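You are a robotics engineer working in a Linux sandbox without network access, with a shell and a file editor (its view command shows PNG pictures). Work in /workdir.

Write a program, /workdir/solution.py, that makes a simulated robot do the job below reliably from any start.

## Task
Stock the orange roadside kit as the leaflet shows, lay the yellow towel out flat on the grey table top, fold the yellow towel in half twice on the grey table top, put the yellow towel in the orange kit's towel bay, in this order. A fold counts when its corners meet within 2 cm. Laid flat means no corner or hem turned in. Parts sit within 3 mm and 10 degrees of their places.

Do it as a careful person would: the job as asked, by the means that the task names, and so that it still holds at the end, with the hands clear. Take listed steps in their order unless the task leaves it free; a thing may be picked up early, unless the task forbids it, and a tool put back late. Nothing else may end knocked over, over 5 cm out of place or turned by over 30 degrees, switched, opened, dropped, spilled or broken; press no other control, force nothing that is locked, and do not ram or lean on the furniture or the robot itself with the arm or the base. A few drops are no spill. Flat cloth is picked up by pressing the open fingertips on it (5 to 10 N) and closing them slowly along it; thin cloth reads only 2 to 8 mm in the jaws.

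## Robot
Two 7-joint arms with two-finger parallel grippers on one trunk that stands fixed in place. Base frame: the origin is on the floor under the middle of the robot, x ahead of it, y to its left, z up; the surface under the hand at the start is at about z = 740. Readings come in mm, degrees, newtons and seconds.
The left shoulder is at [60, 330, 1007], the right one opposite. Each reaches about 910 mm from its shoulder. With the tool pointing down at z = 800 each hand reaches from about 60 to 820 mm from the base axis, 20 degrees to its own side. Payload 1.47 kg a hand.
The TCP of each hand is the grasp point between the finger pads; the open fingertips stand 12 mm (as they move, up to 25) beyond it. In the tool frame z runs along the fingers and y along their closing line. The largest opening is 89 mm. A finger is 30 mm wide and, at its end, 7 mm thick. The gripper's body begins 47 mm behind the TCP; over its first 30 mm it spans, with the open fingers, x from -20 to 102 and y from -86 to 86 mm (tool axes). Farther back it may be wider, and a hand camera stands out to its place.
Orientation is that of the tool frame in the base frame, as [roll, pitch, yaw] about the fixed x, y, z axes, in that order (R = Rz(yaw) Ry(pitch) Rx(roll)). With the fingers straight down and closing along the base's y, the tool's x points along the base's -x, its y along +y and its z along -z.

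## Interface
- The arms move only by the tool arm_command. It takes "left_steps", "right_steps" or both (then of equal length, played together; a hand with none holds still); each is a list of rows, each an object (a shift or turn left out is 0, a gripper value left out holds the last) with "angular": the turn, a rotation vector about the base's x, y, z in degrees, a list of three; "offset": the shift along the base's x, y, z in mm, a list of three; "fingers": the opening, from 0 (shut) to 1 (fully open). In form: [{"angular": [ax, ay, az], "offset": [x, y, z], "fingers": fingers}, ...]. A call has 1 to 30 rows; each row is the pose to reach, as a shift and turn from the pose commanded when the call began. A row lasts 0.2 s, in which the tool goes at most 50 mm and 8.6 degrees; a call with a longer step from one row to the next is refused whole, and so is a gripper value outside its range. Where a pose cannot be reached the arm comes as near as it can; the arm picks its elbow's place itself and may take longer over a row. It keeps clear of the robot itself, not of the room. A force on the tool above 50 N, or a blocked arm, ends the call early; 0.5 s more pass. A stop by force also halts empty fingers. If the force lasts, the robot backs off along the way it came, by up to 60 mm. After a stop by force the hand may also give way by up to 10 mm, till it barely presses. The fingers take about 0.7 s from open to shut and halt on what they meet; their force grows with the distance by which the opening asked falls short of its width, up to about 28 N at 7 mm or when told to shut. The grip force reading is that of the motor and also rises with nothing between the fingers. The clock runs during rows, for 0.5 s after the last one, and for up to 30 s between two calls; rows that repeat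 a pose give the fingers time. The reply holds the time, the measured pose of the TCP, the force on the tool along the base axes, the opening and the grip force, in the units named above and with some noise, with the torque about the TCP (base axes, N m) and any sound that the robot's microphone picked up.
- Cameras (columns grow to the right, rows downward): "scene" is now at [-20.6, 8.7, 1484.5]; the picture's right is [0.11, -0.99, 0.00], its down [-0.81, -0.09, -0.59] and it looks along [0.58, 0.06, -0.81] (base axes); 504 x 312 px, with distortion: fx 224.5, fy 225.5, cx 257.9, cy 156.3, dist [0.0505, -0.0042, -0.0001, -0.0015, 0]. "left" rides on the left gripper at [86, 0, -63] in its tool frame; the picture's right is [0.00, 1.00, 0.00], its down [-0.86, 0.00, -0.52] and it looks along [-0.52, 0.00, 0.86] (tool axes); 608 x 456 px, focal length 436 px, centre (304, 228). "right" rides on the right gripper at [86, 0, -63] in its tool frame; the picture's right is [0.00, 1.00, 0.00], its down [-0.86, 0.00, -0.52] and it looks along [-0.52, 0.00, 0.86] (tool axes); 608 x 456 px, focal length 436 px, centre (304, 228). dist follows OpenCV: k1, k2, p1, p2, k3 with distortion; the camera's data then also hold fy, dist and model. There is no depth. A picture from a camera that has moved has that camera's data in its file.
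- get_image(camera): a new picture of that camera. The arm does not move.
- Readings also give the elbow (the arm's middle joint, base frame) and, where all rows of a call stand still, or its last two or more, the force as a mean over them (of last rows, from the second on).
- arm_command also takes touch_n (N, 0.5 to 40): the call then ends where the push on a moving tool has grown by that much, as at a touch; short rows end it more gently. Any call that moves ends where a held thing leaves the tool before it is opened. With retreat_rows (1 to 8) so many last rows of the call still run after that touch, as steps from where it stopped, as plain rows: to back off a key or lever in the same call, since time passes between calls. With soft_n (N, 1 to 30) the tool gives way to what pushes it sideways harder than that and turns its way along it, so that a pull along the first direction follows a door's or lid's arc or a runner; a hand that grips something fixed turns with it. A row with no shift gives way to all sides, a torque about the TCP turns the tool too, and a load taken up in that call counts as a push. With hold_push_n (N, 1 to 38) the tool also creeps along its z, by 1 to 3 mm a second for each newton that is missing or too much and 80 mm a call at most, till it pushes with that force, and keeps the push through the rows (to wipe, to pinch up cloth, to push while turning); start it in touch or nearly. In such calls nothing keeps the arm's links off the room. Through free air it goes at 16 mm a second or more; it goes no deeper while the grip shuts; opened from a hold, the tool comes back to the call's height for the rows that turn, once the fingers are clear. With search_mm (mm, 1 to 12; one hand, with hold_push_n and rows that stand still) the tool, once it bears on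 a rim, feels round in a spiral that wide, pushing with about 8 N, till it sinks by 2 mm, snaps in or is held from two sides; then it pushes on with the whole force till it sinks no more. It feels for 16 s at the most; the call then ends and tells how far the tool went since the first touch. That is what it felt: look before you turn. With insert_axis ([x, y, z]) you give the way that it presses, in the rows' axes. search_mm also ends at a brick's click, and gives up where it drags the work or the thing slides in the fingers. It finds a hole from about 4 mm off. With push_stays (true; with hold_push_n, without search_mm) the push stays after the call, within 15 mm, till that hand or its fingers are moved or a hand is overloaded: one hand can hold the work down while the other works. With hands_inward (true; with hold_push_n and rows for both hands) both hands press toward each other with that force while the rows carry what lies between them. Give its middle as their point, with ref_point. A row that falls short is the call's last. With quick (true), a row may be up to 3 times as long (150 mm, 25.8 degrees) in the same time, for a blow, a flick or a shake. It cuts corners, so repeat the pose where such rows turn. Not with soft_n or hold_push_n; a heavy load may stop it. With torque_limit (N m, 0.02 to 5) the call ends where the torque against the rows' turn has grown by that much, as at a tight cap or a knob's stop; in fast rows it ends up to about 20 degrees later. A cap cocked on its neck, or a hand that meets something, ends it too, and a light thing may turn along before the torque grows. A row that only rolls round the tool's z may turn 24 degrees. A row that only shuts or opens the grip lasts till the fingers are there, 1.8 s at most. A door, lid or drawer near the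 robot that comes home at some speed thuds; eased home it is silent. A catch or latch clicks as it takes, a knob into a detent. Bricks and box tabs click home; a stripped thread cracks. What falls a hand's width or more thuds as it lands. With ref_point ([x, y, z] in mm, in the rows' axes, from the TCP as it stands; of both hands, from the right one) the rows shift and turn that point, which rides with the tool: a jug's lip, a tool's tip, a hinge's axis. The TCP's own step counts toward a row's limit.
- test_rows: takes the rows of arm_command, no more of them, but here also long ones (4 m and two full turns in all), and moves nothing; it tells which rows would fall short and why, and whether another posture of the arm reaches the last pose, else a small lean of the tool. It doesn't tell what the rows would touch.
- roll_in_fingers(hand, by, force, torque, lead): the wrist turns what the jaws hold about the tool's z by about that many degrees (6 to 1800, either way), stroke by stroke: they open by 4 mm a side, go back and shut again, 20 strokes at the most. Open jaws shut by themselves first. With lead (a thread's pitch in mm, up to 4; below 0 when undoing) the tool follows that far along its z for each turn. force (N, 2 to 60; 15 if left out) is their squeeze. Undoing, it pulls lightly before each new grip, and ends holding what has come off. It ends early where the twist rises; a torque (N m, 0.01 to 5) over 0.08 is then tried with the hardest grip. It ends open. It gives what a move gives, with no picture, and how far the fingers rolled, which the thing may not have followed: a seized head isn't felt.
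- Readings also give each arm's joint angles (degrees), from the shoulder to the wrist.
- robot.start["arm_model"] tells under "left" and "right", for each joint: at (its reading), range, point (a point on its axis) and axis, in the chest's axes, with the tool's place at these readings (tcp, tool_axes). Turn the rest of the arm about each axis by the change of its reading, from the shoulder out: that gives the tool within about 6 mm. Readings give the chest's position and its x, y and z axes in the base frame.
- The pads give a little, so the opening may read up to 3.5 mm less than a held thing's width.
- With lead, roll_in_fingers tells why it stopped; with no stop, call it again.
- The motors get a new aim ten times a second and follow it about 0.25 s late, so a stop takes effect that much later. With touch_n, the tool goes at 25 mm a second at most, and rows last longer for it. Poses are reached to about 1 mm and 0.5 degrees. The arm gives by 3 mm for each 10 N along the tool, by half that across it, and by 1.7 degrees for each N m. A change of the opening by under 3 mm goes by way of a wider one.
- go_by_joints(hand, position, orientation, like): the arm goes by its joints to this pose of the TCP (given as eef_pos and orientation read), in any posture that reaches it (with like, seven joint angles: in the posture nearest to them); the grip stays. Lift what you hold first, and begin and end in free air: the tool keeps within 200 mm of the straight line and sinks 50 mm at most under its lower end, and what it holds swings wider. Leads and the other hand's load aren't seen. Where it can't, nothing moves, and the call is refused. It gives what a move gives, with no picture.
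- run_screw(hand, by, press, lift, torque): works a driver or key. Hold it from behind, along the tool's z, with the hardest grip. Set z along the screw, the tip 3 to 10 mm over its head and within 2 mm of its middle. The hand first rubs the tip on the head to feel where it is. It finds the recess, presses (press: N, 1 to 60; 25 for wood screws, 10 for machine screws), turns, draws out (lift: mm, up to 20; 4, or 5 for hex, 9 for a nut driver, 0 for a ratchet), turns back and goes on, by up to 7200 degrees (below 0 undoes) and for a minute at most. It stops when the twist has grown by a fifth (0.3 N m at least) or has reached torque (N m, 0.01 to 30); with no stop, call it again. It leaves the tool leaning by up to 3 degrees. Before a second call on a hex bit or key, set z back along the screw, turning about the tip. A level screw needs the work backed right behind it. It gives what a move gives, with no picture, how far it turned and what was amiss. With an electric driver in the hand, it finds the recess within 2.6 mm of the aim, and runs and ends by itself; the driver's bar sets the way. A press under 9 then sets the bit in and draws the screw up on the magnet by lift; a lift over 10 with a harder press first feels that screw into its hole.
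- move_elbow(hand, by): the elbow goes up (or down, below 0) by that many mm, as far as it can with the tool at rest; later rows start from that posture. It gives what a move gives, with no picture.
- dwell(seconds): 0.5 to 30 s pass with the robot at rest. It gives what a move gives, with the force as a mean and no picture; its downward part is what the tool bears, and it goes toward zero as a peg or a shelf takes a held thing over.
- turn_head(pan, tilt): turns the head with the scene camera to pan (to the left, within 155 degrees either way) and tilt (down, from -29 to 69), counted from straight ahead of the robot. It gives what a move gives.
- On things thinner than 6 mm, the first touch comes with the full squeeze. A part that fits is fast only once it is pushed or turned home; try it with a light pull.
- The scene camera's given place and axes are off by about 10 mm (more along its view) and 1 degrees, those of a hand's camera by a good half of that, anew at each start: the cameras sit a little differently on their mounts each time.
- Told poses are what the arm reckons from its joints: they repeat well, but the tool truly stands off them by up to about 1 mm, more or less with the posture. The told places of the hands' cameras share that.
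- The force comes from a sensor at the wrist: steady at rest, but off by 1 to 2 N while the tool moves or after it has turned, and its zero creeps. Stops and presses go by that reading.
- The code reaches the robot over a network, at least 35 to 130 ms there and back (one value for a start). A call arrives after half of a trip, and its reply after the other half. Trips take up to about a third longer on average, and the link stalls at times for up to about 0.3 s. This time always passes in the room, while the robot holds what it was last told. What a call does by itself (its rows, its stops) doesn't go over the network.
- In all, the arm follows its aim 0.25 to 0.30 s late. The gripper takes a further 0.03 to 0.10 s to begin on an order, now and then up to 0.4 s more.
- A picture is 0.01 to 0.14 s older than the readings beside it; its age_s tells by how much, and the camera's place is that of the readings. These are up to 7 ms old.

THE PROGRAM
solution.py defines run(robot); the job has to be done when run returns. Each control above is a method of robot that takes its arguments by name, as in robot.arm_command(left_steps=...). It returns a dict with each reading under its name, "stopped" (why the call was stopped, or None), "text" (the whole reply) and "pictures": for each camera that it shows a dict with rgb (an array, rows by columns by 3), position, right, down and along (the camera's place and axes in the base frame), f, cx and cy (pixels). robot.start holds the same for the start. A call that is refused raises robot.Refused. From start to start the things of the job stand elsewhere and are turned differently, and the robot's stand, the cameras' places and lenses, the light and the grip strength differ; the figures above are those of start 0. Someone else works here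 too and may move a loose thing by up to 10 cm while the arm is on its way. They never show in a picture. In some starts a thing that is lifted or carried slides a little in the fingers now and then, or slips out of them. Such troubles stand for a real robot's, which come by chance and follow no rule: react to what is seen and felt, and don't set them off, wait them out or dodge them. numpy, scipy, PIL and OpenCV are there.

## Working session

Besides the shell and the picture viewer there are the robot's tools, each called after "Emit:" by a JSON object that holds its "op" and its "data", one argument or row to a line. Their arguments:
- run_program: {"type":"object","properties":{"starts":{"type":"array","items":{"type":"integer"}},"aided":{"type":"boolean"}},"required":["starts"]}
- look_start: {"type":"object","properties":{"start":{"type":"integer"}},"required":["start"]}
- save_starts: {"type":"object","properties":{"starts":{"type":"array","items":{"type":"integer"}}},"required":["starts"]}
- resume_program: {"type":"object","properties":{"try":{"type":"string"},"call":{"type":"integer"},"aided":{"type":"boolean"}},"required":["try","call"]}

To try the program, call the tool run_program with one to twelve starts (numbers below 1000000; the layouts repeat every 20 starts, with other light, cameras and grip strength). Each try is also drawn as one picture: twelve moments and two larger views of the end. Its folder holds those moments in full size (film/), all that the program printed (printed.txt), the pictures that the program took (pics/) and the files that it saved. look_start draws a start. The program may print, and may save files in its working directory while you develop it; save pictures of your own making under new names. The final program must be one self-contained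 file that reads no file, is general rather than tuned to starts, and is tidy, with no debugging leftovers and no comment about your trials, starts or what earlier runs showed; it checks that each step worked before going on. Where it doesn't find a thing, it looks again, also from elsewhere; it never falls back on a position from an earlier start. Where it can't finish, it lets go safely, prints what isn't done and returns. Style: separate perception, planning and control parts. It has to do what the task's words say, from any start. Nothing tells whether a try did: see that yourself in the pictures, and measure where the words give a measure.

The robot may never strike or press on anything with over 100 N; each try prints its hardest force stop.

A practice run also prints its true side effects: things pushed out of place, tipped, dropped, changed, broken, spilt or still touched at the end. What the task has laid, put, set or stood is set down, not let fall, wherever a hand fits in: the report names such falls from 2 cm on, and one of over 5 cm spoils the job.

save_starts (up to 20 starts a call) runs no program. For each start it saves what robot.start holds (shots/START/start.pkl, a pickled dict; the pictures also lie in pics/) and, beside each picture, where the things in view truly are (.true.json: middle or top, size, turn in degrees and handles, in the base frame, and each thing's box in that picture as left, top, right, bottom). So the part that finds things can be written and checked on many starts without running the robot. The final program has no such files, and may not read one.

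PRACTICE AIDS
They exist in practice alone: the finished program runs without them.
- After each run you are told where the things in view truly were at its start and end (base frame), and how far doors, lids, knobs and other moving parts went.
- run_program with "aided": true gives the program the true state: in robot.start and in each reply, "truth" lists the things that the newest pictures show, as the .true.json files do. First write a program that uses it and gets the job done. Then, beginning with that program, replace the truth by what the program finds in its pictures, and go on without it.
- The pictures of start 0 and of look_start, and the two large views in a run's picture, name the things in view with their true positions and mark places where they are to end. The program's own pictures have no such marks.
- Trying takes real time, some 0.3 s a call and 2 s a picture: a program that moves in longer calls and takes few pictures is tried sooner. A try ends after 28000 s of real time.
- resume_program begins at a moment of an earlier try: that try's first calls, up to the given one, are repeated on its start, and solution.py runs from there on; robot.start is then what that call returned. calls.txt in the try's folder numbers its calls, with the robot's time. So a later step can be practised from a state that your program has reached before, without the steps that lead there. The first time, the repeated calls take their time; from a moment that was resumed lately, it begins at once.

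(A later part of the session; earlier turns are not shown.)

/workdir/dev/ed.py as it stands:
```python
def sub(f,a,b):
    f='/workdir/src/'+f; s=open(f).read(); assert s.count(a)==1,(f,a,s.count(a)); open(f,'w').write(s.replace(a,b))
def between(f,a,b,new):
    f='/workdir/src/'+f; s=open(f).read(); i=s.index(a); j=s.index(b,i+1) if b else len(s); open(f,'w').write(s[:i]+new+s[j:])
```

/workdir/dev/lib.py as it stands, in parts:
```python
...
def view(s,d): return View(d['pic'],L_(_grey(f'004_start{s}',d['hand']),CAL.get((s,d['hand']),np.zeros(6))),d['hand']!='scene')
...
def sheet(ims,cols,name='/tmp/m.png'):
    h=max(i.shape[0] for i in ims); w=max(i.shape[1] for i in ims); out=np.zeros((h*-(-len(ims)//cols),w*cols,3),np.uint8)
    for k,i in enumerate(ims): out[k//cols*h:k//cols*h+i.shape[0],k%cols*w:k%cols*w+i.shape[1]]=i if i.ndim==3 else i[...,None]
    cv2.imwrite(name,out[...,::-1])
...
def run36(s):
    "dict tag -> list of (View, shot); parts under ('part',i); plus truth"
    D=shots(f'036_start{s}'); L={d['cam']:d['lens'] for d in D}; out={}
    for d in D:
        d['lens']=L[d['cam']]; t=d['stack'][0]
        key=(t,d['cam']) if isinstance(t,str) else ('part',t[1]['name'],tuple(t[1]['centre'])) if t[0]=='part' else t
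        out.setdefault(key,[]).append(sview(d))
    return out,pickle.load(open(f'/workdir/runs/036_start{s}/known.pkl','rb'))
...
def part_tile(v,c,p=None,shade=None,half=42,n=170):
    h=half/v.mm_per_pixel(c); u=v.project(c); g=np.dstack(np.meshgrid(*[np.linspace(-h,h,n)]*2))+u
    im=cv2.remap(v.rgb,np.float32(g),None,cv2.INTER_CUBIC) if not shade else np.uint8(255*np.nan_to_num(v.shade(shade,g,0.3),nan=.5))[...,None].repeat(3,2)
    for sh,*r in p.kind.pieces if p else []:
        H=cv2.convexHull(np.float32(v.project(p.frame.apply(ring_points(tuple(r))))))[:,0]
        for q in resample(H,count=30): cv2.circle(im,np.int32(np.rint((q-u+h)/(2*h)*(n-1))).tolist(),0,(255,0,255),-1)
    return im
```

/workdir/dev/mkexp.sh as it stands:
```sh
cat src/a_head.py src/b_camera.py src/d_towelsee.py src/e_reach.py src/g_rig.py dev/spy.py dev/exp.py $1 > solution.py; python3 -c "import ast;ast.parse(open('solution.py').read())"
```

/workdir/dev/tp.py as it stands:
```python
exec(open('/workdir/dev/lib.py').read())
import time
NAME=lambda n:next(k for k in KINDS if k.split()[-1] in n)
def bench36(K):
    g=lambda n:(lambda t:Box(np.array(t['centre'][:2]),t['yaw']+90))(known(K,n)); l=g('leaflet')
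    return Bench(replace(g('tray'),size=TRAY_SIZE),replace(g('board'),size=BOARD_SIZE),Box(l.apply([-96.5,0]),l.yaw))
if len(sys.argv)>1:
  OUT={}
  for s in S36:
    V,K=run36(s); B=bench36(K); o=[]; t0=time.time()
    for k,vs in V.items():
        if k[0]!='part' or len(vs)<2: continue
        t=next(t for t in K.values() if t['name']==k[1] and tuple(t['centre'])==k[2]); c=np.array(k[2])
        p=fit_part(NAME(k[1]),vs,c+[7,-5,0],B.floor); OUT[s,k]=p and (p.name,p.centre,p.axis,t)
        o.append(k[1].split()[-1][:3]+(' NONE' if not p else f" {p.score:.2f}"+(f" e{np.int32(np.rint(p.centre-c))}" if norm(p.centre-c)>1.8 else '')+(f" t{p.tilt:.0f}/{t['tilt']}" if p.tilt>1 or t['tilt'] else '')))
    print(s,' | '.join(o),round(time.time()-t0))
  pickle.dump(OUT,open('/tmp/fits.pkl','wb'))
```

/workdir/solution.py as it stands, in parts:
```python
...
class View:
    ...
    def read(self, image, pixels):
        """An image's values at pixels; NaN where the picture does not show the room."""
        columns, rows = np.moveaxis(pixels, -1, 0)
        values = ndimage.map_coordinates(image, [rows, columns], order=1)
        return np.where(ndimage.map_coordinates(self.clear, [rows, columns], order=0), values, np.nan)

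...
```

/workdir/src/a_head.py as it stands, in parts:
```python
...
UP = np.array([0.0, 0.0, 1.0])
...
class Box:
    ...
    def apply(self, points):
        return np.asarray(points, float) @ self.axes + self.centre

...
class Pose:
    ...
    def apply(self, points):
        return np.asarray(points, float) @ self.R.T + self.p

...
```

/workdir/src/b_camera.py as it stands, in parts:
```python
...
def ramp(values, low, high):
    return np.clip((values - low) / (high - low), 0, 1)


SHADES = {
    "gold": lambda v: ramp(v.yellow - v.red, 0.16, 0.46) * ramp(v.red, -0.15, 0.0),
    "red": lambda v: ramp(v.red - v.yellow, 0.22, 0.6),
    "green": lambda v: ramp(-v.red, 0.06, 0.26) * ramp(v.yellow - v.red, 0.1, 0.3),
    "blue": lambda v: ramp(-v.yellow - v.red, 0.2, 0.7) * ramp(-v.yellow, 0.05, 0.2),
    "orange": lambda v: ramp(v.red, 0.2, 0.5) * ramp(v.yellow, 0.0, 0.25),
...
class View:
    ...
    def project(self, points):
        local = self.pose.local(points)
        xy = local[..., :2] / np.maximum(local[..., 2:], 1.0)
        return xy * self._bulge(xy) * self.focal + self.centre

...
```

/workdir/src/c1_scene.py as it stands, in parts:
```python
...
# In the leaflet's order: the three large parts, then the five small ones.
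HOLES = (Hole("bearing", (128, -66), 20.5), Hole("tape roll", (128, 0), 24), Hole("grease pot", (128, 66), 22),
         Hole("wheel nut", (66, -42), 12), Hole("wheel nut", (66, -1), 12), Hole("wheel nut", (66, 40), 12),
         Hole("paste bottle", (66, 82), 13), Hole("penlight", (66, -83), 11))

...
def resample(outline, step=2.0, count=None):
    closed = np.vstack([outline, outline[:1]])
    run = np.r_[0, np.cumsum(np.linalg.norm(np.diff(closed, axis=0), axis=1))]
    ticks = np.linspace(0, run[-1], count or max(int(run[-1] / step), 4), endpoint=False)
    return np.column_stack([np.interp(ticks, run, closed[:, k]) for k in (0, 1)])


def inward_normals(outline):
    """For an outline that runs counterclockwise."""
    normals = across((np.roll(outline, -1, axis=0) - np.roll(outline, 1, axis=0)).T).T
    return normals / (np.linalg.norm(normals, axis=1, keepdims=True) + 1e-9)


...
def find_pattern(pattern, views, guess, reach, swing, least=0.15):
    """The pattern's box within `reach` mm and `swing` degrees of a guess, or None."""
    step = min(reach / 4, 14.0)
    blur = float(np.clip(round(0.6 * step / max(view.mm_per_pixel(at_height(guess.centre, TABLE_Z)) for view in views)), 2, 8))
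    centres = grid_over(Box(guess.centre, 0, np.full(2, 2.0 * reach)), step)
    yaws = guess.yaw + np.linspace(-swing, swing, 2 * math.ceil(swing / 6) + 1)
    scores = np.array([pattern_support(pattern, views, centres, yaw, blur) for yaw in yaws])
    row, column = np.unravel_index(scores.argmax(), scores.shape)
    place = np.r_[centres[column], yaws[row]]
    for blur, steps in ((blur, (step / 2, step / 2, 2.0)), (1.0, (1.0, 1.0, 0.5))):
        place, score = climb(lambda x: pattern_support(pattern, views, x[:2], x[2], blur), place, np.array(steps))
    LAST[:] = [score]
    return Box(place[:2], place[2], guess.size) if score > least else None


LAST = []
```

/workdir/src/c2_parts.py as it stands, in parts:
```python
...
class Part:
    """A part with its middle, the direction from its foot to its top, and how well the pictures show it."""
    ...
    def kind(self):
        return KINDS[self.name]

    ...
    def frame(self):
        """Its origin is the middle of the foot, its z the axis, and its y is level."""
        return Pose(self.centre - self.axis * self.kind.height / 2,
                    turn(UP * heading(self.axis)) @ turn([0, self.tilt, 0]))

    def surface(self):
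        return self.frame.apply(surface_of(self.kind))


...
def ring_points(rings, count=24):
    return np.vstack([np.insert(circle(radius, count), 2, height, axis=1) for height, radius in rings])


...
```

```bash
cd /workdir && cat src/i_towel.py && cat dev/ct.py dev/c1.py && tail -60 solution.py
```

```text
# =============================================================================
# Control: the towel
# =============================================================================

class Folder:
    """Spreads, folds and stows the towel."""

    def __init__(self, rig, bench):
        self.rig, self.bench = rig, bench

    def look(self, hand, centre, yaw, tilt, distance, z=CLOTH_Z):
        self.rig.travel({hand: viewing(at_height(centre, TABLE_Z), yaw, tilt, distance)}, FULL_OPENING, rest=2)
        return find_towel(self.rig.picture(hand), z)

    def look_at_all(self, centre, distance=480.0, z=CLOTH_Z):
        """The whole outline, sought from other places if it is not where it was left."""
        self.rig.park("right")
        for _ in range(3):
            sheet = self.look("left", centre, 0, 31, distance, z)
            if sheet and sheet.whole:
                return sheet
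            if not sheet:
                self.rig.park("left")
            seen = sheet or find_towel(self.rig.picture("scene"))
            centre, distance = seen.box.centre - [25, 0] if seen else self.bench.middle, 520.0
        if not sheet:
            raise Trouble("the towel is not in sight")
        return sheet

    def hover(self, grips, opening):
        def above(height, apart=0.0):
            return {hand: leaned(hand, Pose(at_height(grip.spot + apart * SIDE[hand], self.bench.floor(grip.spot) + height),
                                            tool_axes(grip.yaw)), 5) for hand, grip in grips.items()}

        close = len(grips) == 2 and grips["left"].spot[1] - grips["right"].spot[1] < 200
        self.rig.travel(above(170, np.array([0.0, 110.0])) if close else above(130), opening)
        if close:
            self.rig.move(above(110))
        self.rig.move(above(tip_length(opening) + 10), speed=28, rest=3)
        self.rig.tare(grips)

    def press(self, hands, opening, push):
        """Set the fingertips down from just above the cloth, until both bear about the same."""
        rig = self.rig
        rig.glide({hand: rig.aim[hand].shifted(-8 * UP) for hand in hands})
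        rig.fingers(hands, [opening] * 3, hold_push_n=rig.push_reading(hands, push))
        for _ in range(4):
            if all(abs(rig.rocking(hand)) < 0.06 and rig.force(hand)[2] > 0.6 * push for hand in hands):
                break
            rig.bear(hands, opening, push, rows=2)

    def pinch(self, grips, how):
        """Gather a ridge, clamp it and lift it a little; tells if all grips are good."""
        rig = self.rig
        self.hover(grips, how.openings[0])
        self.press(grips, how.openings[0], how.push)
        for opening in how.openings[1:]:
            rig.bear(grips, opening, how.push)
        rig.fingers(grips, [0])
        rig.glide({hand: rig.aim[hand].shifted(20 * UP) for hand in grips}, speed=10)
        return all(how.widths[0] < rig.width(hand) < how.widths[1] for hand in grips)

    def unpinch(self, hands, drift=(0.0, 0.0)):
        """Set a ridge down and spread it out with the fingertips, which meanwhile drift to one side."""
        rig = self.rig
        rig.glide({hand: Pose(at_height(rig.aim[hand].p, self.bench.floor(rig.aim[hand].p) + 36),
                              tool_axes(tool_yaw(rig.aim[hand].R))) for hand in hands}, speed=10, rest=3)
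        rig.tare(hands)
        rig.glide({hand: rig.aim[hand].shifted(-7 * UP) for hand in hands})
        rig.fingers(hands, [10])
        rig.bear(hands, 10, 8, rows=2)
        for opening in (28, 46, 58):
            rig.bear(hands, opening, 8, drift=at_height(drift, 0) / 3)
        rig.glide({hand: leaned(hand, rig.aim[hand].raised(TABLE_Z + 140)) for hand in hands}, speed=25)

    def part_hands(self):
        aim = self.rig.aim
        self.rig.glide({hand: leaned(hand, aim[hand].shifted([0, 90 * SIDE[hand], 0]).raised(TABLE_Z + 180))
                        if aim[hand].p[2] < TABLE_Z + 180 else aim[hand] for hand in HANDS})

    def release(self, hands, opening):
        """Open, and draw the fingers off the cloth along their own length."""
        rig = self.rig
        rig.fingers(hands, [opening])
        back = {hand: rig.aim[hand].shifted(-62 * rig.aim[hand].R[:, 2]) for hand in hands}
        rig.glide({hand: [pose, leaned(hand, Pose(at_height(pose.p, TABLE_Z + 150), tool_axes(tool_yaw(pose.R))))]
                   for hand, pose in back.items()}, speed=22)

    def put_down(self):
        """Lower whatever cloth the hands hold onto the table and let go of it."""
        rig = self.rig
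        holding = [hand for hand in HANDS if 0.6 < rig.width(hand) < 18]
        if len(holding) == 1:
            rig.park(OTHER[holding[0]])
        if holding:
            middle = np.mean([rig.pose(hand).p[:2] for hand in holding], axis=0)
            grips = {hand: Grip(rig.pose(hand).p[:2] - middle, tool_yaw(rig.pose(hand).R)) for hand in holding}
            height = max(rig.pose(holding[0]).p[2] - TABLE_Z, 120)
            rig.glide(stroke(grips, self.bench.middle, 0, ((-80, height, 0), (30, 45, 0))), speed=25)
            self.release(holding, 50)
        for hand in HANDS:
            rig.park(hand)

    def draw_out(self, hand, grip, goal):
        self.rig.park(OTHER[hand])
        if self.pinch({hand: grip}, CORNER_PINCH):
            self.rig.move({hand: Pose(at_height(goal.spot, TABLE_Z + 55), tool_axes(goal.yaw))}, speed=25)
            self.unpinch([hand])

    def relay(self, sheet, grips, turn_over):
        """Hang the towel from two grips, draw it taut, and trail it onto the table; gives where the grips end."""
        rig, middle = self.rig, self.bench.middle
        if not self.pinch(grips, CORNER_PINCH):
            self.unpinch(HANDS)
            return grip_frame(grips).centre
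        way = 180.0 * ((grip_frame(grips).local(sheet.outline.mean(axis=0))[0] > 0) != turn_over)
        rig.move(hanging_path(grips, middle, way), speed=30, rest=2)
        slack = 340 - norm(rig.aim["left"].p - rig.aim["right"].p)
        rig.glide({hand: rig.aim[hand].shifted([0, SIDE[hand] * slack / 2, 0]) for hand in HANDS}, speed=4, touch_n=2.0)
        if min(rig.width(hand) for hand in HANDS) < 0.6:
            raise Trouble("the towel slipped out of a hand")
        taut = abreast(in_frame(grips, grip_frame(grips)), norm(rig.aim["left"].p - rig.aim["right"].p) - 5)
        rig.move(stroke(taut, middle, way, LAY), speed=25)
        self.unpinch(HANDS, along(way) * 36)
        return middle + along(way) * LAY[-1][0]

    def wipe(self, hand, grips, last):
        """Stroke along a hem with light fingertips while the other hand holds its far end down."""
        rig = self.rig
        self.hover(grips, WIPE_OPENING)
        self.press([OTHER[hand]], WIPE_OPENING, 12)
        self.press([hand], WIPE_OPENING, WIPE_PUSH)
        rig.shift(hand, at_height(last - grips[hand].spot, 0), speed=7, hold_push_n=rig.push_reading([hand], WIPE_PUSH))
        rig.glide({hand: leaned(hand, rig.aim[hand].raised(TABLE_Z + 130)) for hand in HANDS}, speed=25)
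        self.part_hands()

    def smooth(self, sheet):
        """Wipe out the flaws of an open towel, each twice at most; gives the towel as it then lies."""
        wiped = []
        while lies_open(sheet):
            plans = {index: wiping_grips(sheet, index, axis, self.bench) for index, axis in sheet.flaws.items()}
            index = next((index for index in plans if plans[index] and wiped.count(index) < 2), None)
            if index is None:
                break
            self.wipe(*plans[index])
            wiped.append(index)
            sheet = self.look_at_all(self.bench.middle)
        return sheet

    def spread(self):
        """Hang and lay the towel until it is flat; it is turned over where a flap may be tucked under."""
        tried, turn_over = [], True
        for _ in range(10):
            sheet = self.smooth(self.look_at_all(self.bench.middle))
            if lies_flat(sheet):
                return sheet
            turn_over = turn_over or (lies_open(sheet) and bool(sheet.flaws))
            score, grips = spreading_grips(sheet, self.bench, tried[-2:])
            drawing = drawing_grips(sheet, self.bench, tried[-2:])
            if drawing and (not grips or (sheet.share < 0.45 and score < 100 and not tried)):
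                self.draw_out(*drawing)
                tried.append(drawing[1].spot)
            elif grips:
                tried, turn_over = tried[-1:] * (sheet.share < 0.45) + [self.relay(sheet, grips, turn_over)], False
            else:
                raise Trouble("no corner of the towel is within reach")
            self.part_hands()
        raise Trouble("the towel does not lie flat")

    def fold(self, sheet, folds):
        """Pinch both ends of the middle line, lift until the halves hang together, and lay them down."""
        rig, middle = self.rig, self.bench.middle
        plan_grips, how, origin, way, points = {
            1: (first_fold_grips, HEM_PINCH, middle, 0, FIRST_FOLD),
            2: (second_fold_grips, STRIP_PINCH, middle - [25, 0], 90, SECOND_FOLD)}[folds]
        for _ in range(3):
            grips = plan_grips(sheet.box)
            if self.pinch(grips, how):
                break
            self.unpinch(HANDS)
            self.part_hands()
            sheet = self.look_at_all(sheet.box.centre)
            if not (lies_flat(sheet) if folds == 1 else lies_folded(sheet, 1)):
                raise Trouble("a pinch has rumpled the towel")
        else:
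            raise Trouble("the towel could not be pinched for folding")
        rig.move({hand: rig.aim[hand].raised(TABLE_Z + points[0][1]) for hand in HANDS}, speed=25)
        rig.move(stroke(in_frame(grips, sheet.box), origin, way, points[:1]), speed=25, rest=2)
        rig.move(stroke(in_frame(grips, sheet.box), origin, way, points[1:]), speed=20)
        self.release(HANDS, 22)
        self.part_hands()
        sheet = self.look_at_all(origin + along(way) * (points[-1][0] - 60), 430)
        if not lies_folded(sheet, folds):
            raise Trouble("the corners of a fold do not meet")
        return sheet

    def stow(self, sheet):
        """Scoop up the last crease and draw the towel over the rim into its bay."""
        bay = self.bench.bay
        if not self.pinch(scoop_grip(sheet.box), CREASE_SCOOP):
            raise Trouble("the folded towel could not be picked up")
        self.rig.move(stroke({"left": Grip(np.zeros(2), bay.yaw)}, bay.apply([-6, 0]), bay.yaw + 90, STOW), speed=20)
        self.release(["left"], 22)
        sheet = self.look_at_all(bay.centre, 380, CLOTH_Z + 6)
        if not lies_folded(sheet, 2) or max(outside_by(bay.corners, point) for point in sheet.outline) > 3:
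            raise Trouble("the towel does not lie folded in its bay")


trace(Folder,'spread draw_out smooth wipe fold stow unpinch put_down relay')
trace(Folder,'look',sheet_text)
_pinch=Folder.pinch
def _p(self,grips,how):
    ok=_pinch(self,grips,how); log('PINCH',how.openings,{h:(g.spot.round(1).tolist(),round(g.yaw),self.rig.width(h)) for h,g in grips.items()},'' if ok else 'BAD')
    return ok
Folder.pinch=_p
_abreast=abreast
def abreast(g,span):
    log('ABREAST',round(span)); return _abreast(g,span)
class FakeBench:
    def floor(s,xy): return 744 if outside_by(s.bay.corners,xy)<0 else 749 if outside_by(s.board.corners,xy)<0 else 740
    def clearance(s,*a): return 99
def run(robot):
    global HEM_PINCH,STRIP_PINCH,SECOND_FOLD,lies_folded
    S=Spy(robot); rig=Rig(S); tray=np.array(S.thing('tray')['centre'])
    k=int(robot.start['pictures']['scene']['rgb'].sum())%4; log('VARIANT',k)
    variant(k)
    lies_folded=lambda s,n:True
    for h in HANDS: rig.park(h,True)
    rig.picture('scene'); b=S.thing('board'); bo=np.array(b['centre']); f=tray+[100,0,5]
    V={h:[] for h in HANDS}
    for yaw,tilt,d in((0,20,340),(-60,0,260),(0,0,240),(70,20,280)):
        rig.glide({'left':viewing(f,yaw,tilt,d),'right':viewing(bo,-yaw,tilt,d)},speed=70,spin=16,rest=2)
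        for h in HANDS: V[h].append(rig.picture(h))
    log('CAL',calibrate(rig.lens['left'],V['left'],f,755),rig.lens['left'].error.round(2).tolist(),calibrate(rig.lens['right'],V['right'],bo,749),rig.lens['right'].error.round(2).tolist())
    B=FakeBench(); B.middle=tray[:2]+[-20,-320]; B.bay=Box(tray[:2]-[65,0],0,np.array([196,204.])); B.board=Box(bo[:2],0,np.array([300,170.]))
    F=Folder(rig,B)
    for t in range(3):
        try: F.stow(F.fold(F.fold(F.spread(),1),2)); break
        except Trouble as e:
            print(e); F.put_down()
            if S.last['time_s']>300: break
            else:
                t=s.thing('towel') if name=='get_image' else None
                log('  #',s.n,name,k.get('camera',r['text'][:150]),*(('TOWEL',np.int32(t['own_corners']).tolist(),t['lies_open'],t['top_z']) if t else ()))
                if name=='get_image':
                    c=k['camera']; _pickle.dump(dict(n=s.n,cam=c,pic=r['pictures'][c],truth=r.get('truth'),stack=list(s.stack),lens=s.rig.lens[c].error,grey=s.rig.lens[c].grey,read={a:v for a,v in s.last.items() if a.startswith(('left','right','time'))}),s.shots); s.shots.flush()
            return r
        return call
def trace(cls,names,show=lambda r:''):
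    def wrap_(name):
        f=getattr(cls,name)
        def g(self,*a,**k):
            S=Spy.me; tag=name+''.join(f':{x}' for x in a if isinstance(x,(int,str))); S.stack.append(tag); log('>'*len(S.stack),tag)
            try: r=f(self,*a,**k)
            except Trouble as e: log('<'*len(S.stack),tag,'TROUBLE',e); raise
            finally: S.stack.pop()
            log('<'*(len(S.stack)+1),tag,'@',S.n,show(r)); return r
        setattr(cls,name,g)
    for n in names.split(): wrap_(n)
def sheet_text(s): return 'NONE' if not s else f'SHEET c{s.box.centre} yaw {s.box.yaw:.1f} size{s.box.size} share {s.share:.3f} over {s.overhang:.1f} gaps{s.gaps} whole {s.whole}'
_init=Rig.__init__
def _rig_init(self,robot): _init(self,robot); Spy.me.rig=self
Rig.__init__=_rig_init
def save(name,img): cv2.imwrite(name+'.png',np.ascontiguousarray(img[...,::-1]))
def run(robot):
    S=Spy(robot); rig=Rig(S); known={}
    def note():
        for t in S.truth or []:
            known[(t['name'],)+(tuple(t['centre']) if 'nut' in t['name'] else ())]=t
    def shot(h,tag):
        S.stack[:]=[tag]; v=rig.picture(h); note(); return v
    get=lambda n:next((t for k,t in known.items() if k[0].endswith(n)),None)
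    note()
    for h in HANDS: rig.park(h,by_joints=True)
    S.turn_head(pan=0,tilt=50); shot('scene','scene')
    tray=np.array(get('tray')['centre']); bo=np.array(get('board')['centre']) if get('board') else tray+[-12,-610,-6]; f=tray+[100,0,5]
    V={h:[] for h in HANDS}
    for yaw,tilt,d in((0,20,360),(-60,0,260),(0,0,240),(70,20,280)):
        rig.glide({'left':viewing(f-[60,0,0]*np.array(d>300),yaw,tilt,d),'right':viewing(bo,-yaw,tilt,d)},speed=70,spin=16,rest=2)
        for h in HANDS: V[h].append(shot(h,'cal'))
    log('CAL',calibrate(rig.lens['left'],V['left'],f,755),rig.lens['left'].error.round(2).tolist(),calibrate(rig.lens['right'],V['right'],bo,749),rig.lens['right'].error.round(2).tolist())
    rig.travel({'left':viewing(tray+[170,-300,0],0,50,500),'right':viewing(bo+[-60,-60,0],0,31,430)},rest=2); shot('left','leaf'); shot('right','survey')
    rig.park('left')
    for o,tilt in(((170,-60),45),((170,110),45),((-60,110),31)):
        rig.travel({'right':viewing(bo+[*o,0],0,tilt,430)},rest=2); shot('right','survey')
    l=get('leaflet'); B=Bench(Box(tray[:2],0,TRAY_SIZE),Box(bo[:2],0,BOARD_SIZE),Box(Box(np.array(l['centre'][:2]),l['yaw']+90).apply([-96,0]),l['yaw']+90))
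    _pickle.dump(known,open('known.pkl','wb'))
    for k,t in list(known.items()):
        if any(n in k[0] for n in('pot','tape','bearing','bottle','nut','penlight')):
            c=np.array(t['centre']); poses=[leaned('right',Pose(at_height(c,865),tool_axes(azimuth('right',c)+r))) for r in (-105,0,105)]
            poses=[p for p in poses if B.clearance(p,89)>15]
            if rig.roll_sign['right']*rig.joints('right')[6]>0: poses=poses[::-1]
            log('PART',k,c,len(poses))
            for p in poses:
                if min(B.clearance(q,89) for q in way_between('right',rig.aim['right'],p))<10: log('VIA'); rig.park('right',wrist_roll('right',p.p,tool_yaw(p.R)))
                try: rig.travel({'right':p},rest=2); shot('right',('part',t))
                except Trouble as e: print(e)
    if tray[0]==522 and tray[1]==405:
        rig.park('right'); P=np.array([450,-50,900.])
        rig.travel({'right':Pose(P,tool_axes(-90))}); rig.travel({'left':viewing(P+[0,0,20],-90,100,260)},rest=2)
        for o in (89,40,20): rig.fingers(['right'],[o]*2); shot('left',('gripper',o))
```

```bash
cd /workdir && python3 dev/tp.py 1
```

```text
100 pot 0.56 | rol 0.64 | bea 0.55 | bot 0.62 | nut 0.49 | nut 0.48 | pen 0.41 1
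101 pot 0.40 | rol 0.69 | bea 0.52 | bot 0.62 | nut 0.38 | nut 0.41 | nut NONE | pen 0.28 2
102 pot 0.48 | rol 0.61 | bea 0.55 | bot 0.61 | nut 0.40 | nut 0.57 | nut 0.60 | pen 0.39 2
103 pot 0.48 | rol 0.68 | bea 0.41 e[ 3 -2 -8] t12/16 | bot 0.61 | nut 0.39 | nut 0.39 | nut 0.51 e[ 0  2 -1] t76/93 | pen NONE 2
104 pot 0.63 | rol 0.68 | bea 0.59 | bot 0.64 | nut 0.44 | nut 0.58 | nut 0.58 | pen 0.37 2
105 pot 0.33 | rol 0.66 t19/20 | bea 0.52 e[-1  2  0] | bot 0.58 | nut 0.48 e[ 0  2 -1] t84/93 | nut 0.41 | nut 0.55 e[-1  1  1] | pen 0.37 e[-1  2  1] 2
107 rol 0.71 t16/15 | bea 0.55 | bot 0.66 | nut 0.62 | nut 0.43 | nut 0.42 e[-1  1  0] | pen 0.38 2
108 pot 0.41 | rol 0.54 | bea 0.52 | bot 0.53 | nut 0.46 t93/93 | nut 0.37 | nut 0.34 | pen 0.39 2
111 pot 0.48 | rol 0.53 | bea 0.48 | bot 0.50 t90/90 | nut 0.38 | nut 0.45 | nut 0.53 | pen 0.37 2
112 pot 0.63 e[ 1 -1 -1] | rol 0.70 t24/23 | bea 0.58 | bot 0.65 e[ 0 -2  0] | nut 0.44 | nut 0.44 | nut 0.58 t87/93 | pen 0.30 2
113 pot 0.55 | rol 0.68 | bea 0.50 | bot 0.58 t88/90 | nut 0.37 t9/0 | nut 0.38 | nut 0.46 | pen 0.37 2
115 rol 0.61 | bea 0.52 | nut 0.57 | nut 0.53 e[ 2  1 -1] t77/93 | pen 0.30 | bot 0.65 | nut 0.40 2
```

```bash
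cd /workdir && cat > /tmp/t.py <<'E'
import sys; sys.argv=sys.argv[:1]
exec(open('/workdir/dev/tp.py').read())
OUT=pickle.load(open('/tmp/fits.pkl','rb'))
ims=[]
for s,n in ((103,'pen'),(101,'pen'),(105,'pot'),(103,'bear'),(115,'nut'),(113,'nut')):
    V,K=run36(s)
    ks=[k for k in V if k[0]=='part' and n in k[1]]
    k=ks[1] if s==115 else ks[0]
    f=OUT[s,k]; p=Part(*f[:3]) if f else None
    for v in V[k]: ims.append(part_tile(v,np.array(k[2]),p,half=48 if n=='pen' else 32,n=200))
    for v in V[k]: ims.append(part_tile(v,np.array(k[2]),None,KINDS[NAME(k[1])].pieces[0][0].replace('light','busy'),half=48 if n=='pen' else 32,n=200))
sheet(ims,6)
E
python3 /tmp/t.py
```

```text
(no output)
```

View /tmp/m.png

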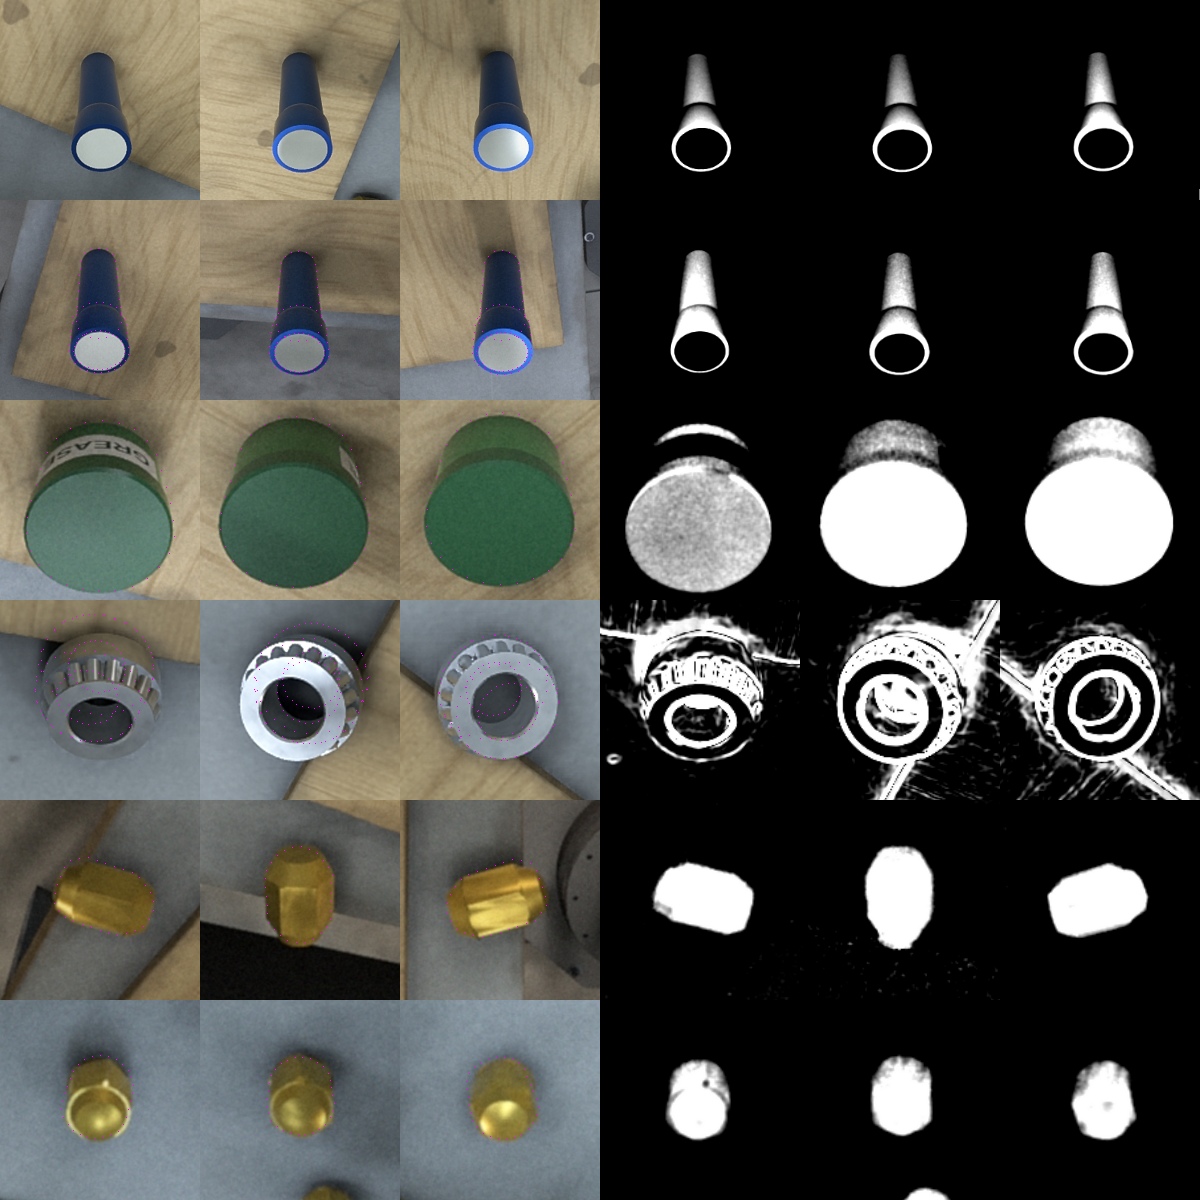

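```bash
cd /workdir && cat > /tmp/t.py <<'E'
import sys; sys.argv=sys.argv[:1]
exec(open('/workdir/dev/tp.py').read())
OUT=pickle.load(open('/tmp/fits.pkl','rb'))
N=900; im=np.full((N,N,3),255,np.uint8); P=lambda r,y:(np.int32((r+1.2)/2.8*N).clip(0,N-1),np.int32((1.7-y)/2.8*N).clip(0,N-1))
col={'penlight':(0,0,255),'grease pot':(0,160,0),'wheel nut':(200,160,0),'paste bottle':(255,120,0),'tape roll':(255,0,0)}
pts={k:[] for k in col}; bg=[]
for (s,k),f in OUT.items():
    n=NAME(k[1]); V,K=run36(s)
    if n=='bearing' or (not f and n!='penlight'): continue
    p=Part(*f[:3]) if f else Part(n,np.array(k[2]),UP)
    for v in V[k]:
        sh,*r=p.kind.pieces[0]
        H=resample(cv2.convexHull(np.float32(v.project(p.frame.apply(ring_points(tuple(r))))))[:,0],count=60)
        A=resample(cv2.convexHull(np.float32(v.project(p.surface())))[:,0],count=60)
        for L,q in ((pts[n],H+3*inward_normals(H)),(bg,A-5*inward_normals(A))):
            q=np.int32(np.rint(q)); ok=(q>0).all(1)&(q<[607,455]).all(1); q=q[ok]; q=q[v.clear[q[:,1],q[:,0]]]
            L.append(np.c_[v.red[q[:,1],q[:,0]],v.yellow[q[:,1],q[:,0]]])
for n in col:
    a=np.vstack(pts[n]); u,w=P(*a.T); im[w,u]=col[n]
a=np.vstack(bg); u,w=P(*a.T); im[w,u]=0
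for t in np.arange(-1,1.6,.2):
    u,w=P(np.array(t),np.array(t)); cv2.line(im,(int(u),0),(int(u),N),(220,220,220) if abs(t)>.01 else (150,150,150)); cv2.line(im,(0,int(w)),(N,int(w)),(220,220,220) if abs(t)>.01 else (150,150,150))
    cv2.putText(im,f'{t:.1f}',(int(u),N-4),0,.35,(0,0,0)); cv2.putText(im,f'{t:.1f}',(0,int(w)),0,.35,(0,0,0))
sheet([im],1)
E
python3 /tmp/t.py
```

```text
(no output)
```

View /tmp/m.png

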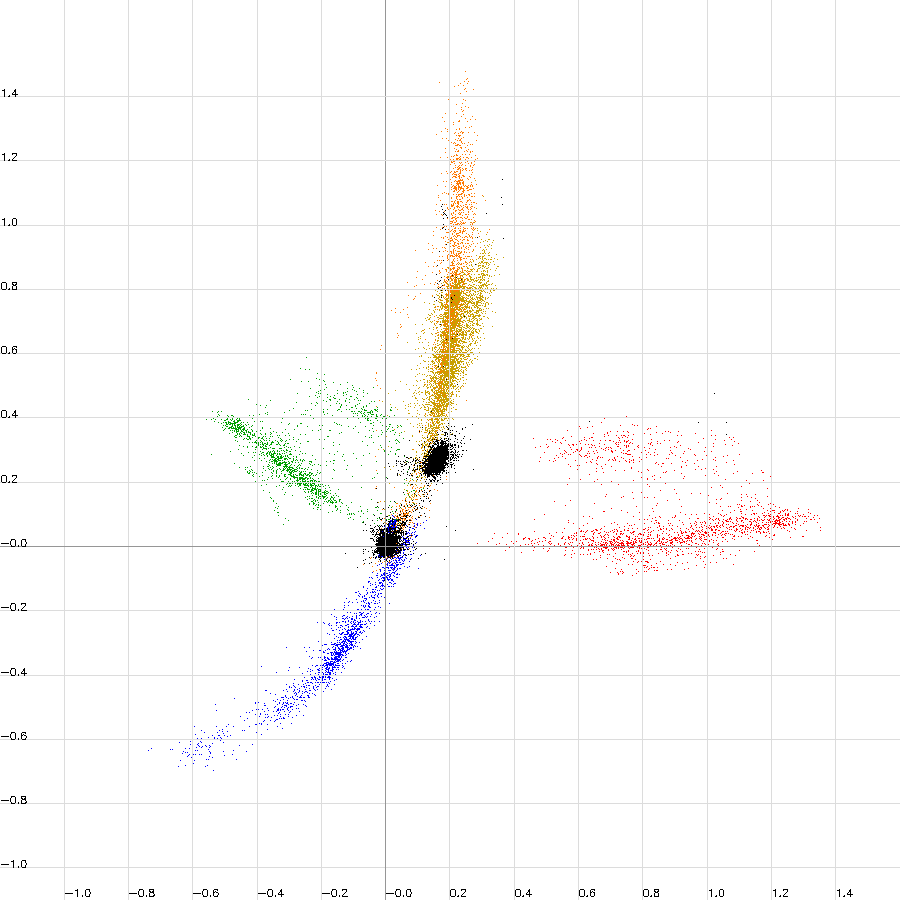

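```bash
cd /workdir && cat > /tmp/e1.py <<'E'
exec(open('/workdir/dev/ed.py').read())
sub('b_camera.py','''SHADES = {
    "gold": lambda v: ramp(v.yellow - v.red, 0.16, 0.46) * ramp(v.red, -0.15, 0.0),''','''def with_dark_flanks(view, shade):
    return np.maximum(shade, ramp(np.median(view.light) - view.light, 0.3, 0.9) * ndimage.maximum_filter(shade, 17))


SHADES = {
    "gold": lambda v: ramp(v.yellow - v.red, 0.14, 0.4) * ramp(v.red, -0.05, 0.08),''')
sub('b_camera.py','''ramp(-v.red, 0.06, 0.26) * ramp(v.yellow - v.red, 0.1, 0.3),''','''ramp(0.6 * v.yellow - v.red, 0.06, 0.26) * ramp(v.red, 0.14, 0.07) * ramp(v.yellow, -0.1, 0.0),''')
sub('b_camera.py','''ramp(-v.yellow - v.red, 0.2, 0.7) * ramp(-v.yellow, 0.05, 0.2),''','''with_dark_flanks(v, ramp(-v.yellow, 0.1, 0.3)),''')
sub('c1_scene.py','''    LAST[:] = [score]
''','')
sub('c1_scene.py','''

LAST = []''','\n')
E
python3 /tmp/e1.py; tail -5 src/c1_scene.py; python3 dev/tp.py 1
cat > /tmp/t.py <<'E'
import sys; sys.argv=sys.argv[:1]
exec(open('/workdir/dev/tp.py').read())
OUT=pickle.load(open('/tmp/fits.pkl','rb'))
ims=[]
for s,n,i in ((108,'nut',0),(111,'bot',0),(103,'bear',0),(104,'bear',0)):
    V,K=run36(s)
    ks=[k for k in V if k[0]=='part' and n in k[1]]
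    k=ks[i]
    for v in V[k]: ims.append(part_tile(v,np.array(k[2]),None,half=42 if n=='bot' else 22 if n=='nut' else 27,n=300))
sheet(ims,3)
E
python3 /tmp/t.py
```

```text
    for blur, steps in ((blur, (step / 2, step / 2, 2.0)), (1.0, (1.0, 1.0, 0.5))):
        place, score = climb(lambda x: pattern_support(pattern, views, x[:2], x[2], blur), place, np.array(steps))
    return Box(place[:2], place[2], guess.size) if score > least else None


100 pot 0.70 | rol 0.64 | bea 0.55 | bot 0.59 | nut 0.54 | nut 0.54 | pen 0.50 2
101 pot 0.67 | rol 0.69 | bea 0.52 | bot 0.64 | nut 0.45 | nut 0.49 | nut NONE | pen 0.39 1
102 pot 0.71 | rol 0.61 | bea 0.55 | bot 0.63 | nut 0.47 | nut 0.62 | nut 0.63 | pen 0.47 2
103 pot 0.69 | rol 0.68 | bea 0.41 e[ 3 -2 -8] t12/16 | bot 0.63 | nut 0.47 | nut 0.47 | nut 0.57 e[ 0  2 -1] t78/93 | pen 0.39 2
104 pot 0.71 | rol 0.68 | bea 0.59 | bot 0.64 | nut 0.52 | nut 0.61 | nut 0.61 | pen 0.46 2
105 pot 0.59 | rol 0.66 t19/20 | bea 0.52 e[-1  2  0] | bot 0.60 e[-1  1  0] | nut 0.53 e[ 0  2 -1] t92/93 | nut 0.48 | nut 0.59 e[-1  1  1] | pen 0.46 e[-1  2  1] 2
107 rol 0.71 t16/15 | bea 0.55 | bot 0.66 | nut 0.66 | nut 0.51 | nut 0.50 e[-1  1  0] | pen 0.44 2
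108 pot 0.56 | rol 0.54 | bea 0.52 | bot 0.54 | nut 0.51 e[ 2  0 -1] t92/93 | nut 0.42 | nut 0.38 | pen 0.46 2
111 pot 0.56 | rol 0.53 | bea 0.48 | bot 0.50 t91/90 | nut 0.45 | nut 0.48 | nut 0.56 | pen 0.44 2
112 pot 0.71 | rol 0.70 t24/23 | bea 0.58 | bot 0.66 | nut 0.51 | nut 0.52 | nut 0.63 t90/93 | pen 0.40 2
113 pot 0.64 | rol 0.68 | bea 0.50 | bot 0.58 t89/90 | nut 0.42 | nut 0.45 | nut 0.54 e[1 0 1] | pen 0.45 2
115 rol 0.61 | bea 0.52 | nut 0.62 | nut 0.59 t87/93 | pen 0.40 | bot 0.66 | nut 0.48 2
```

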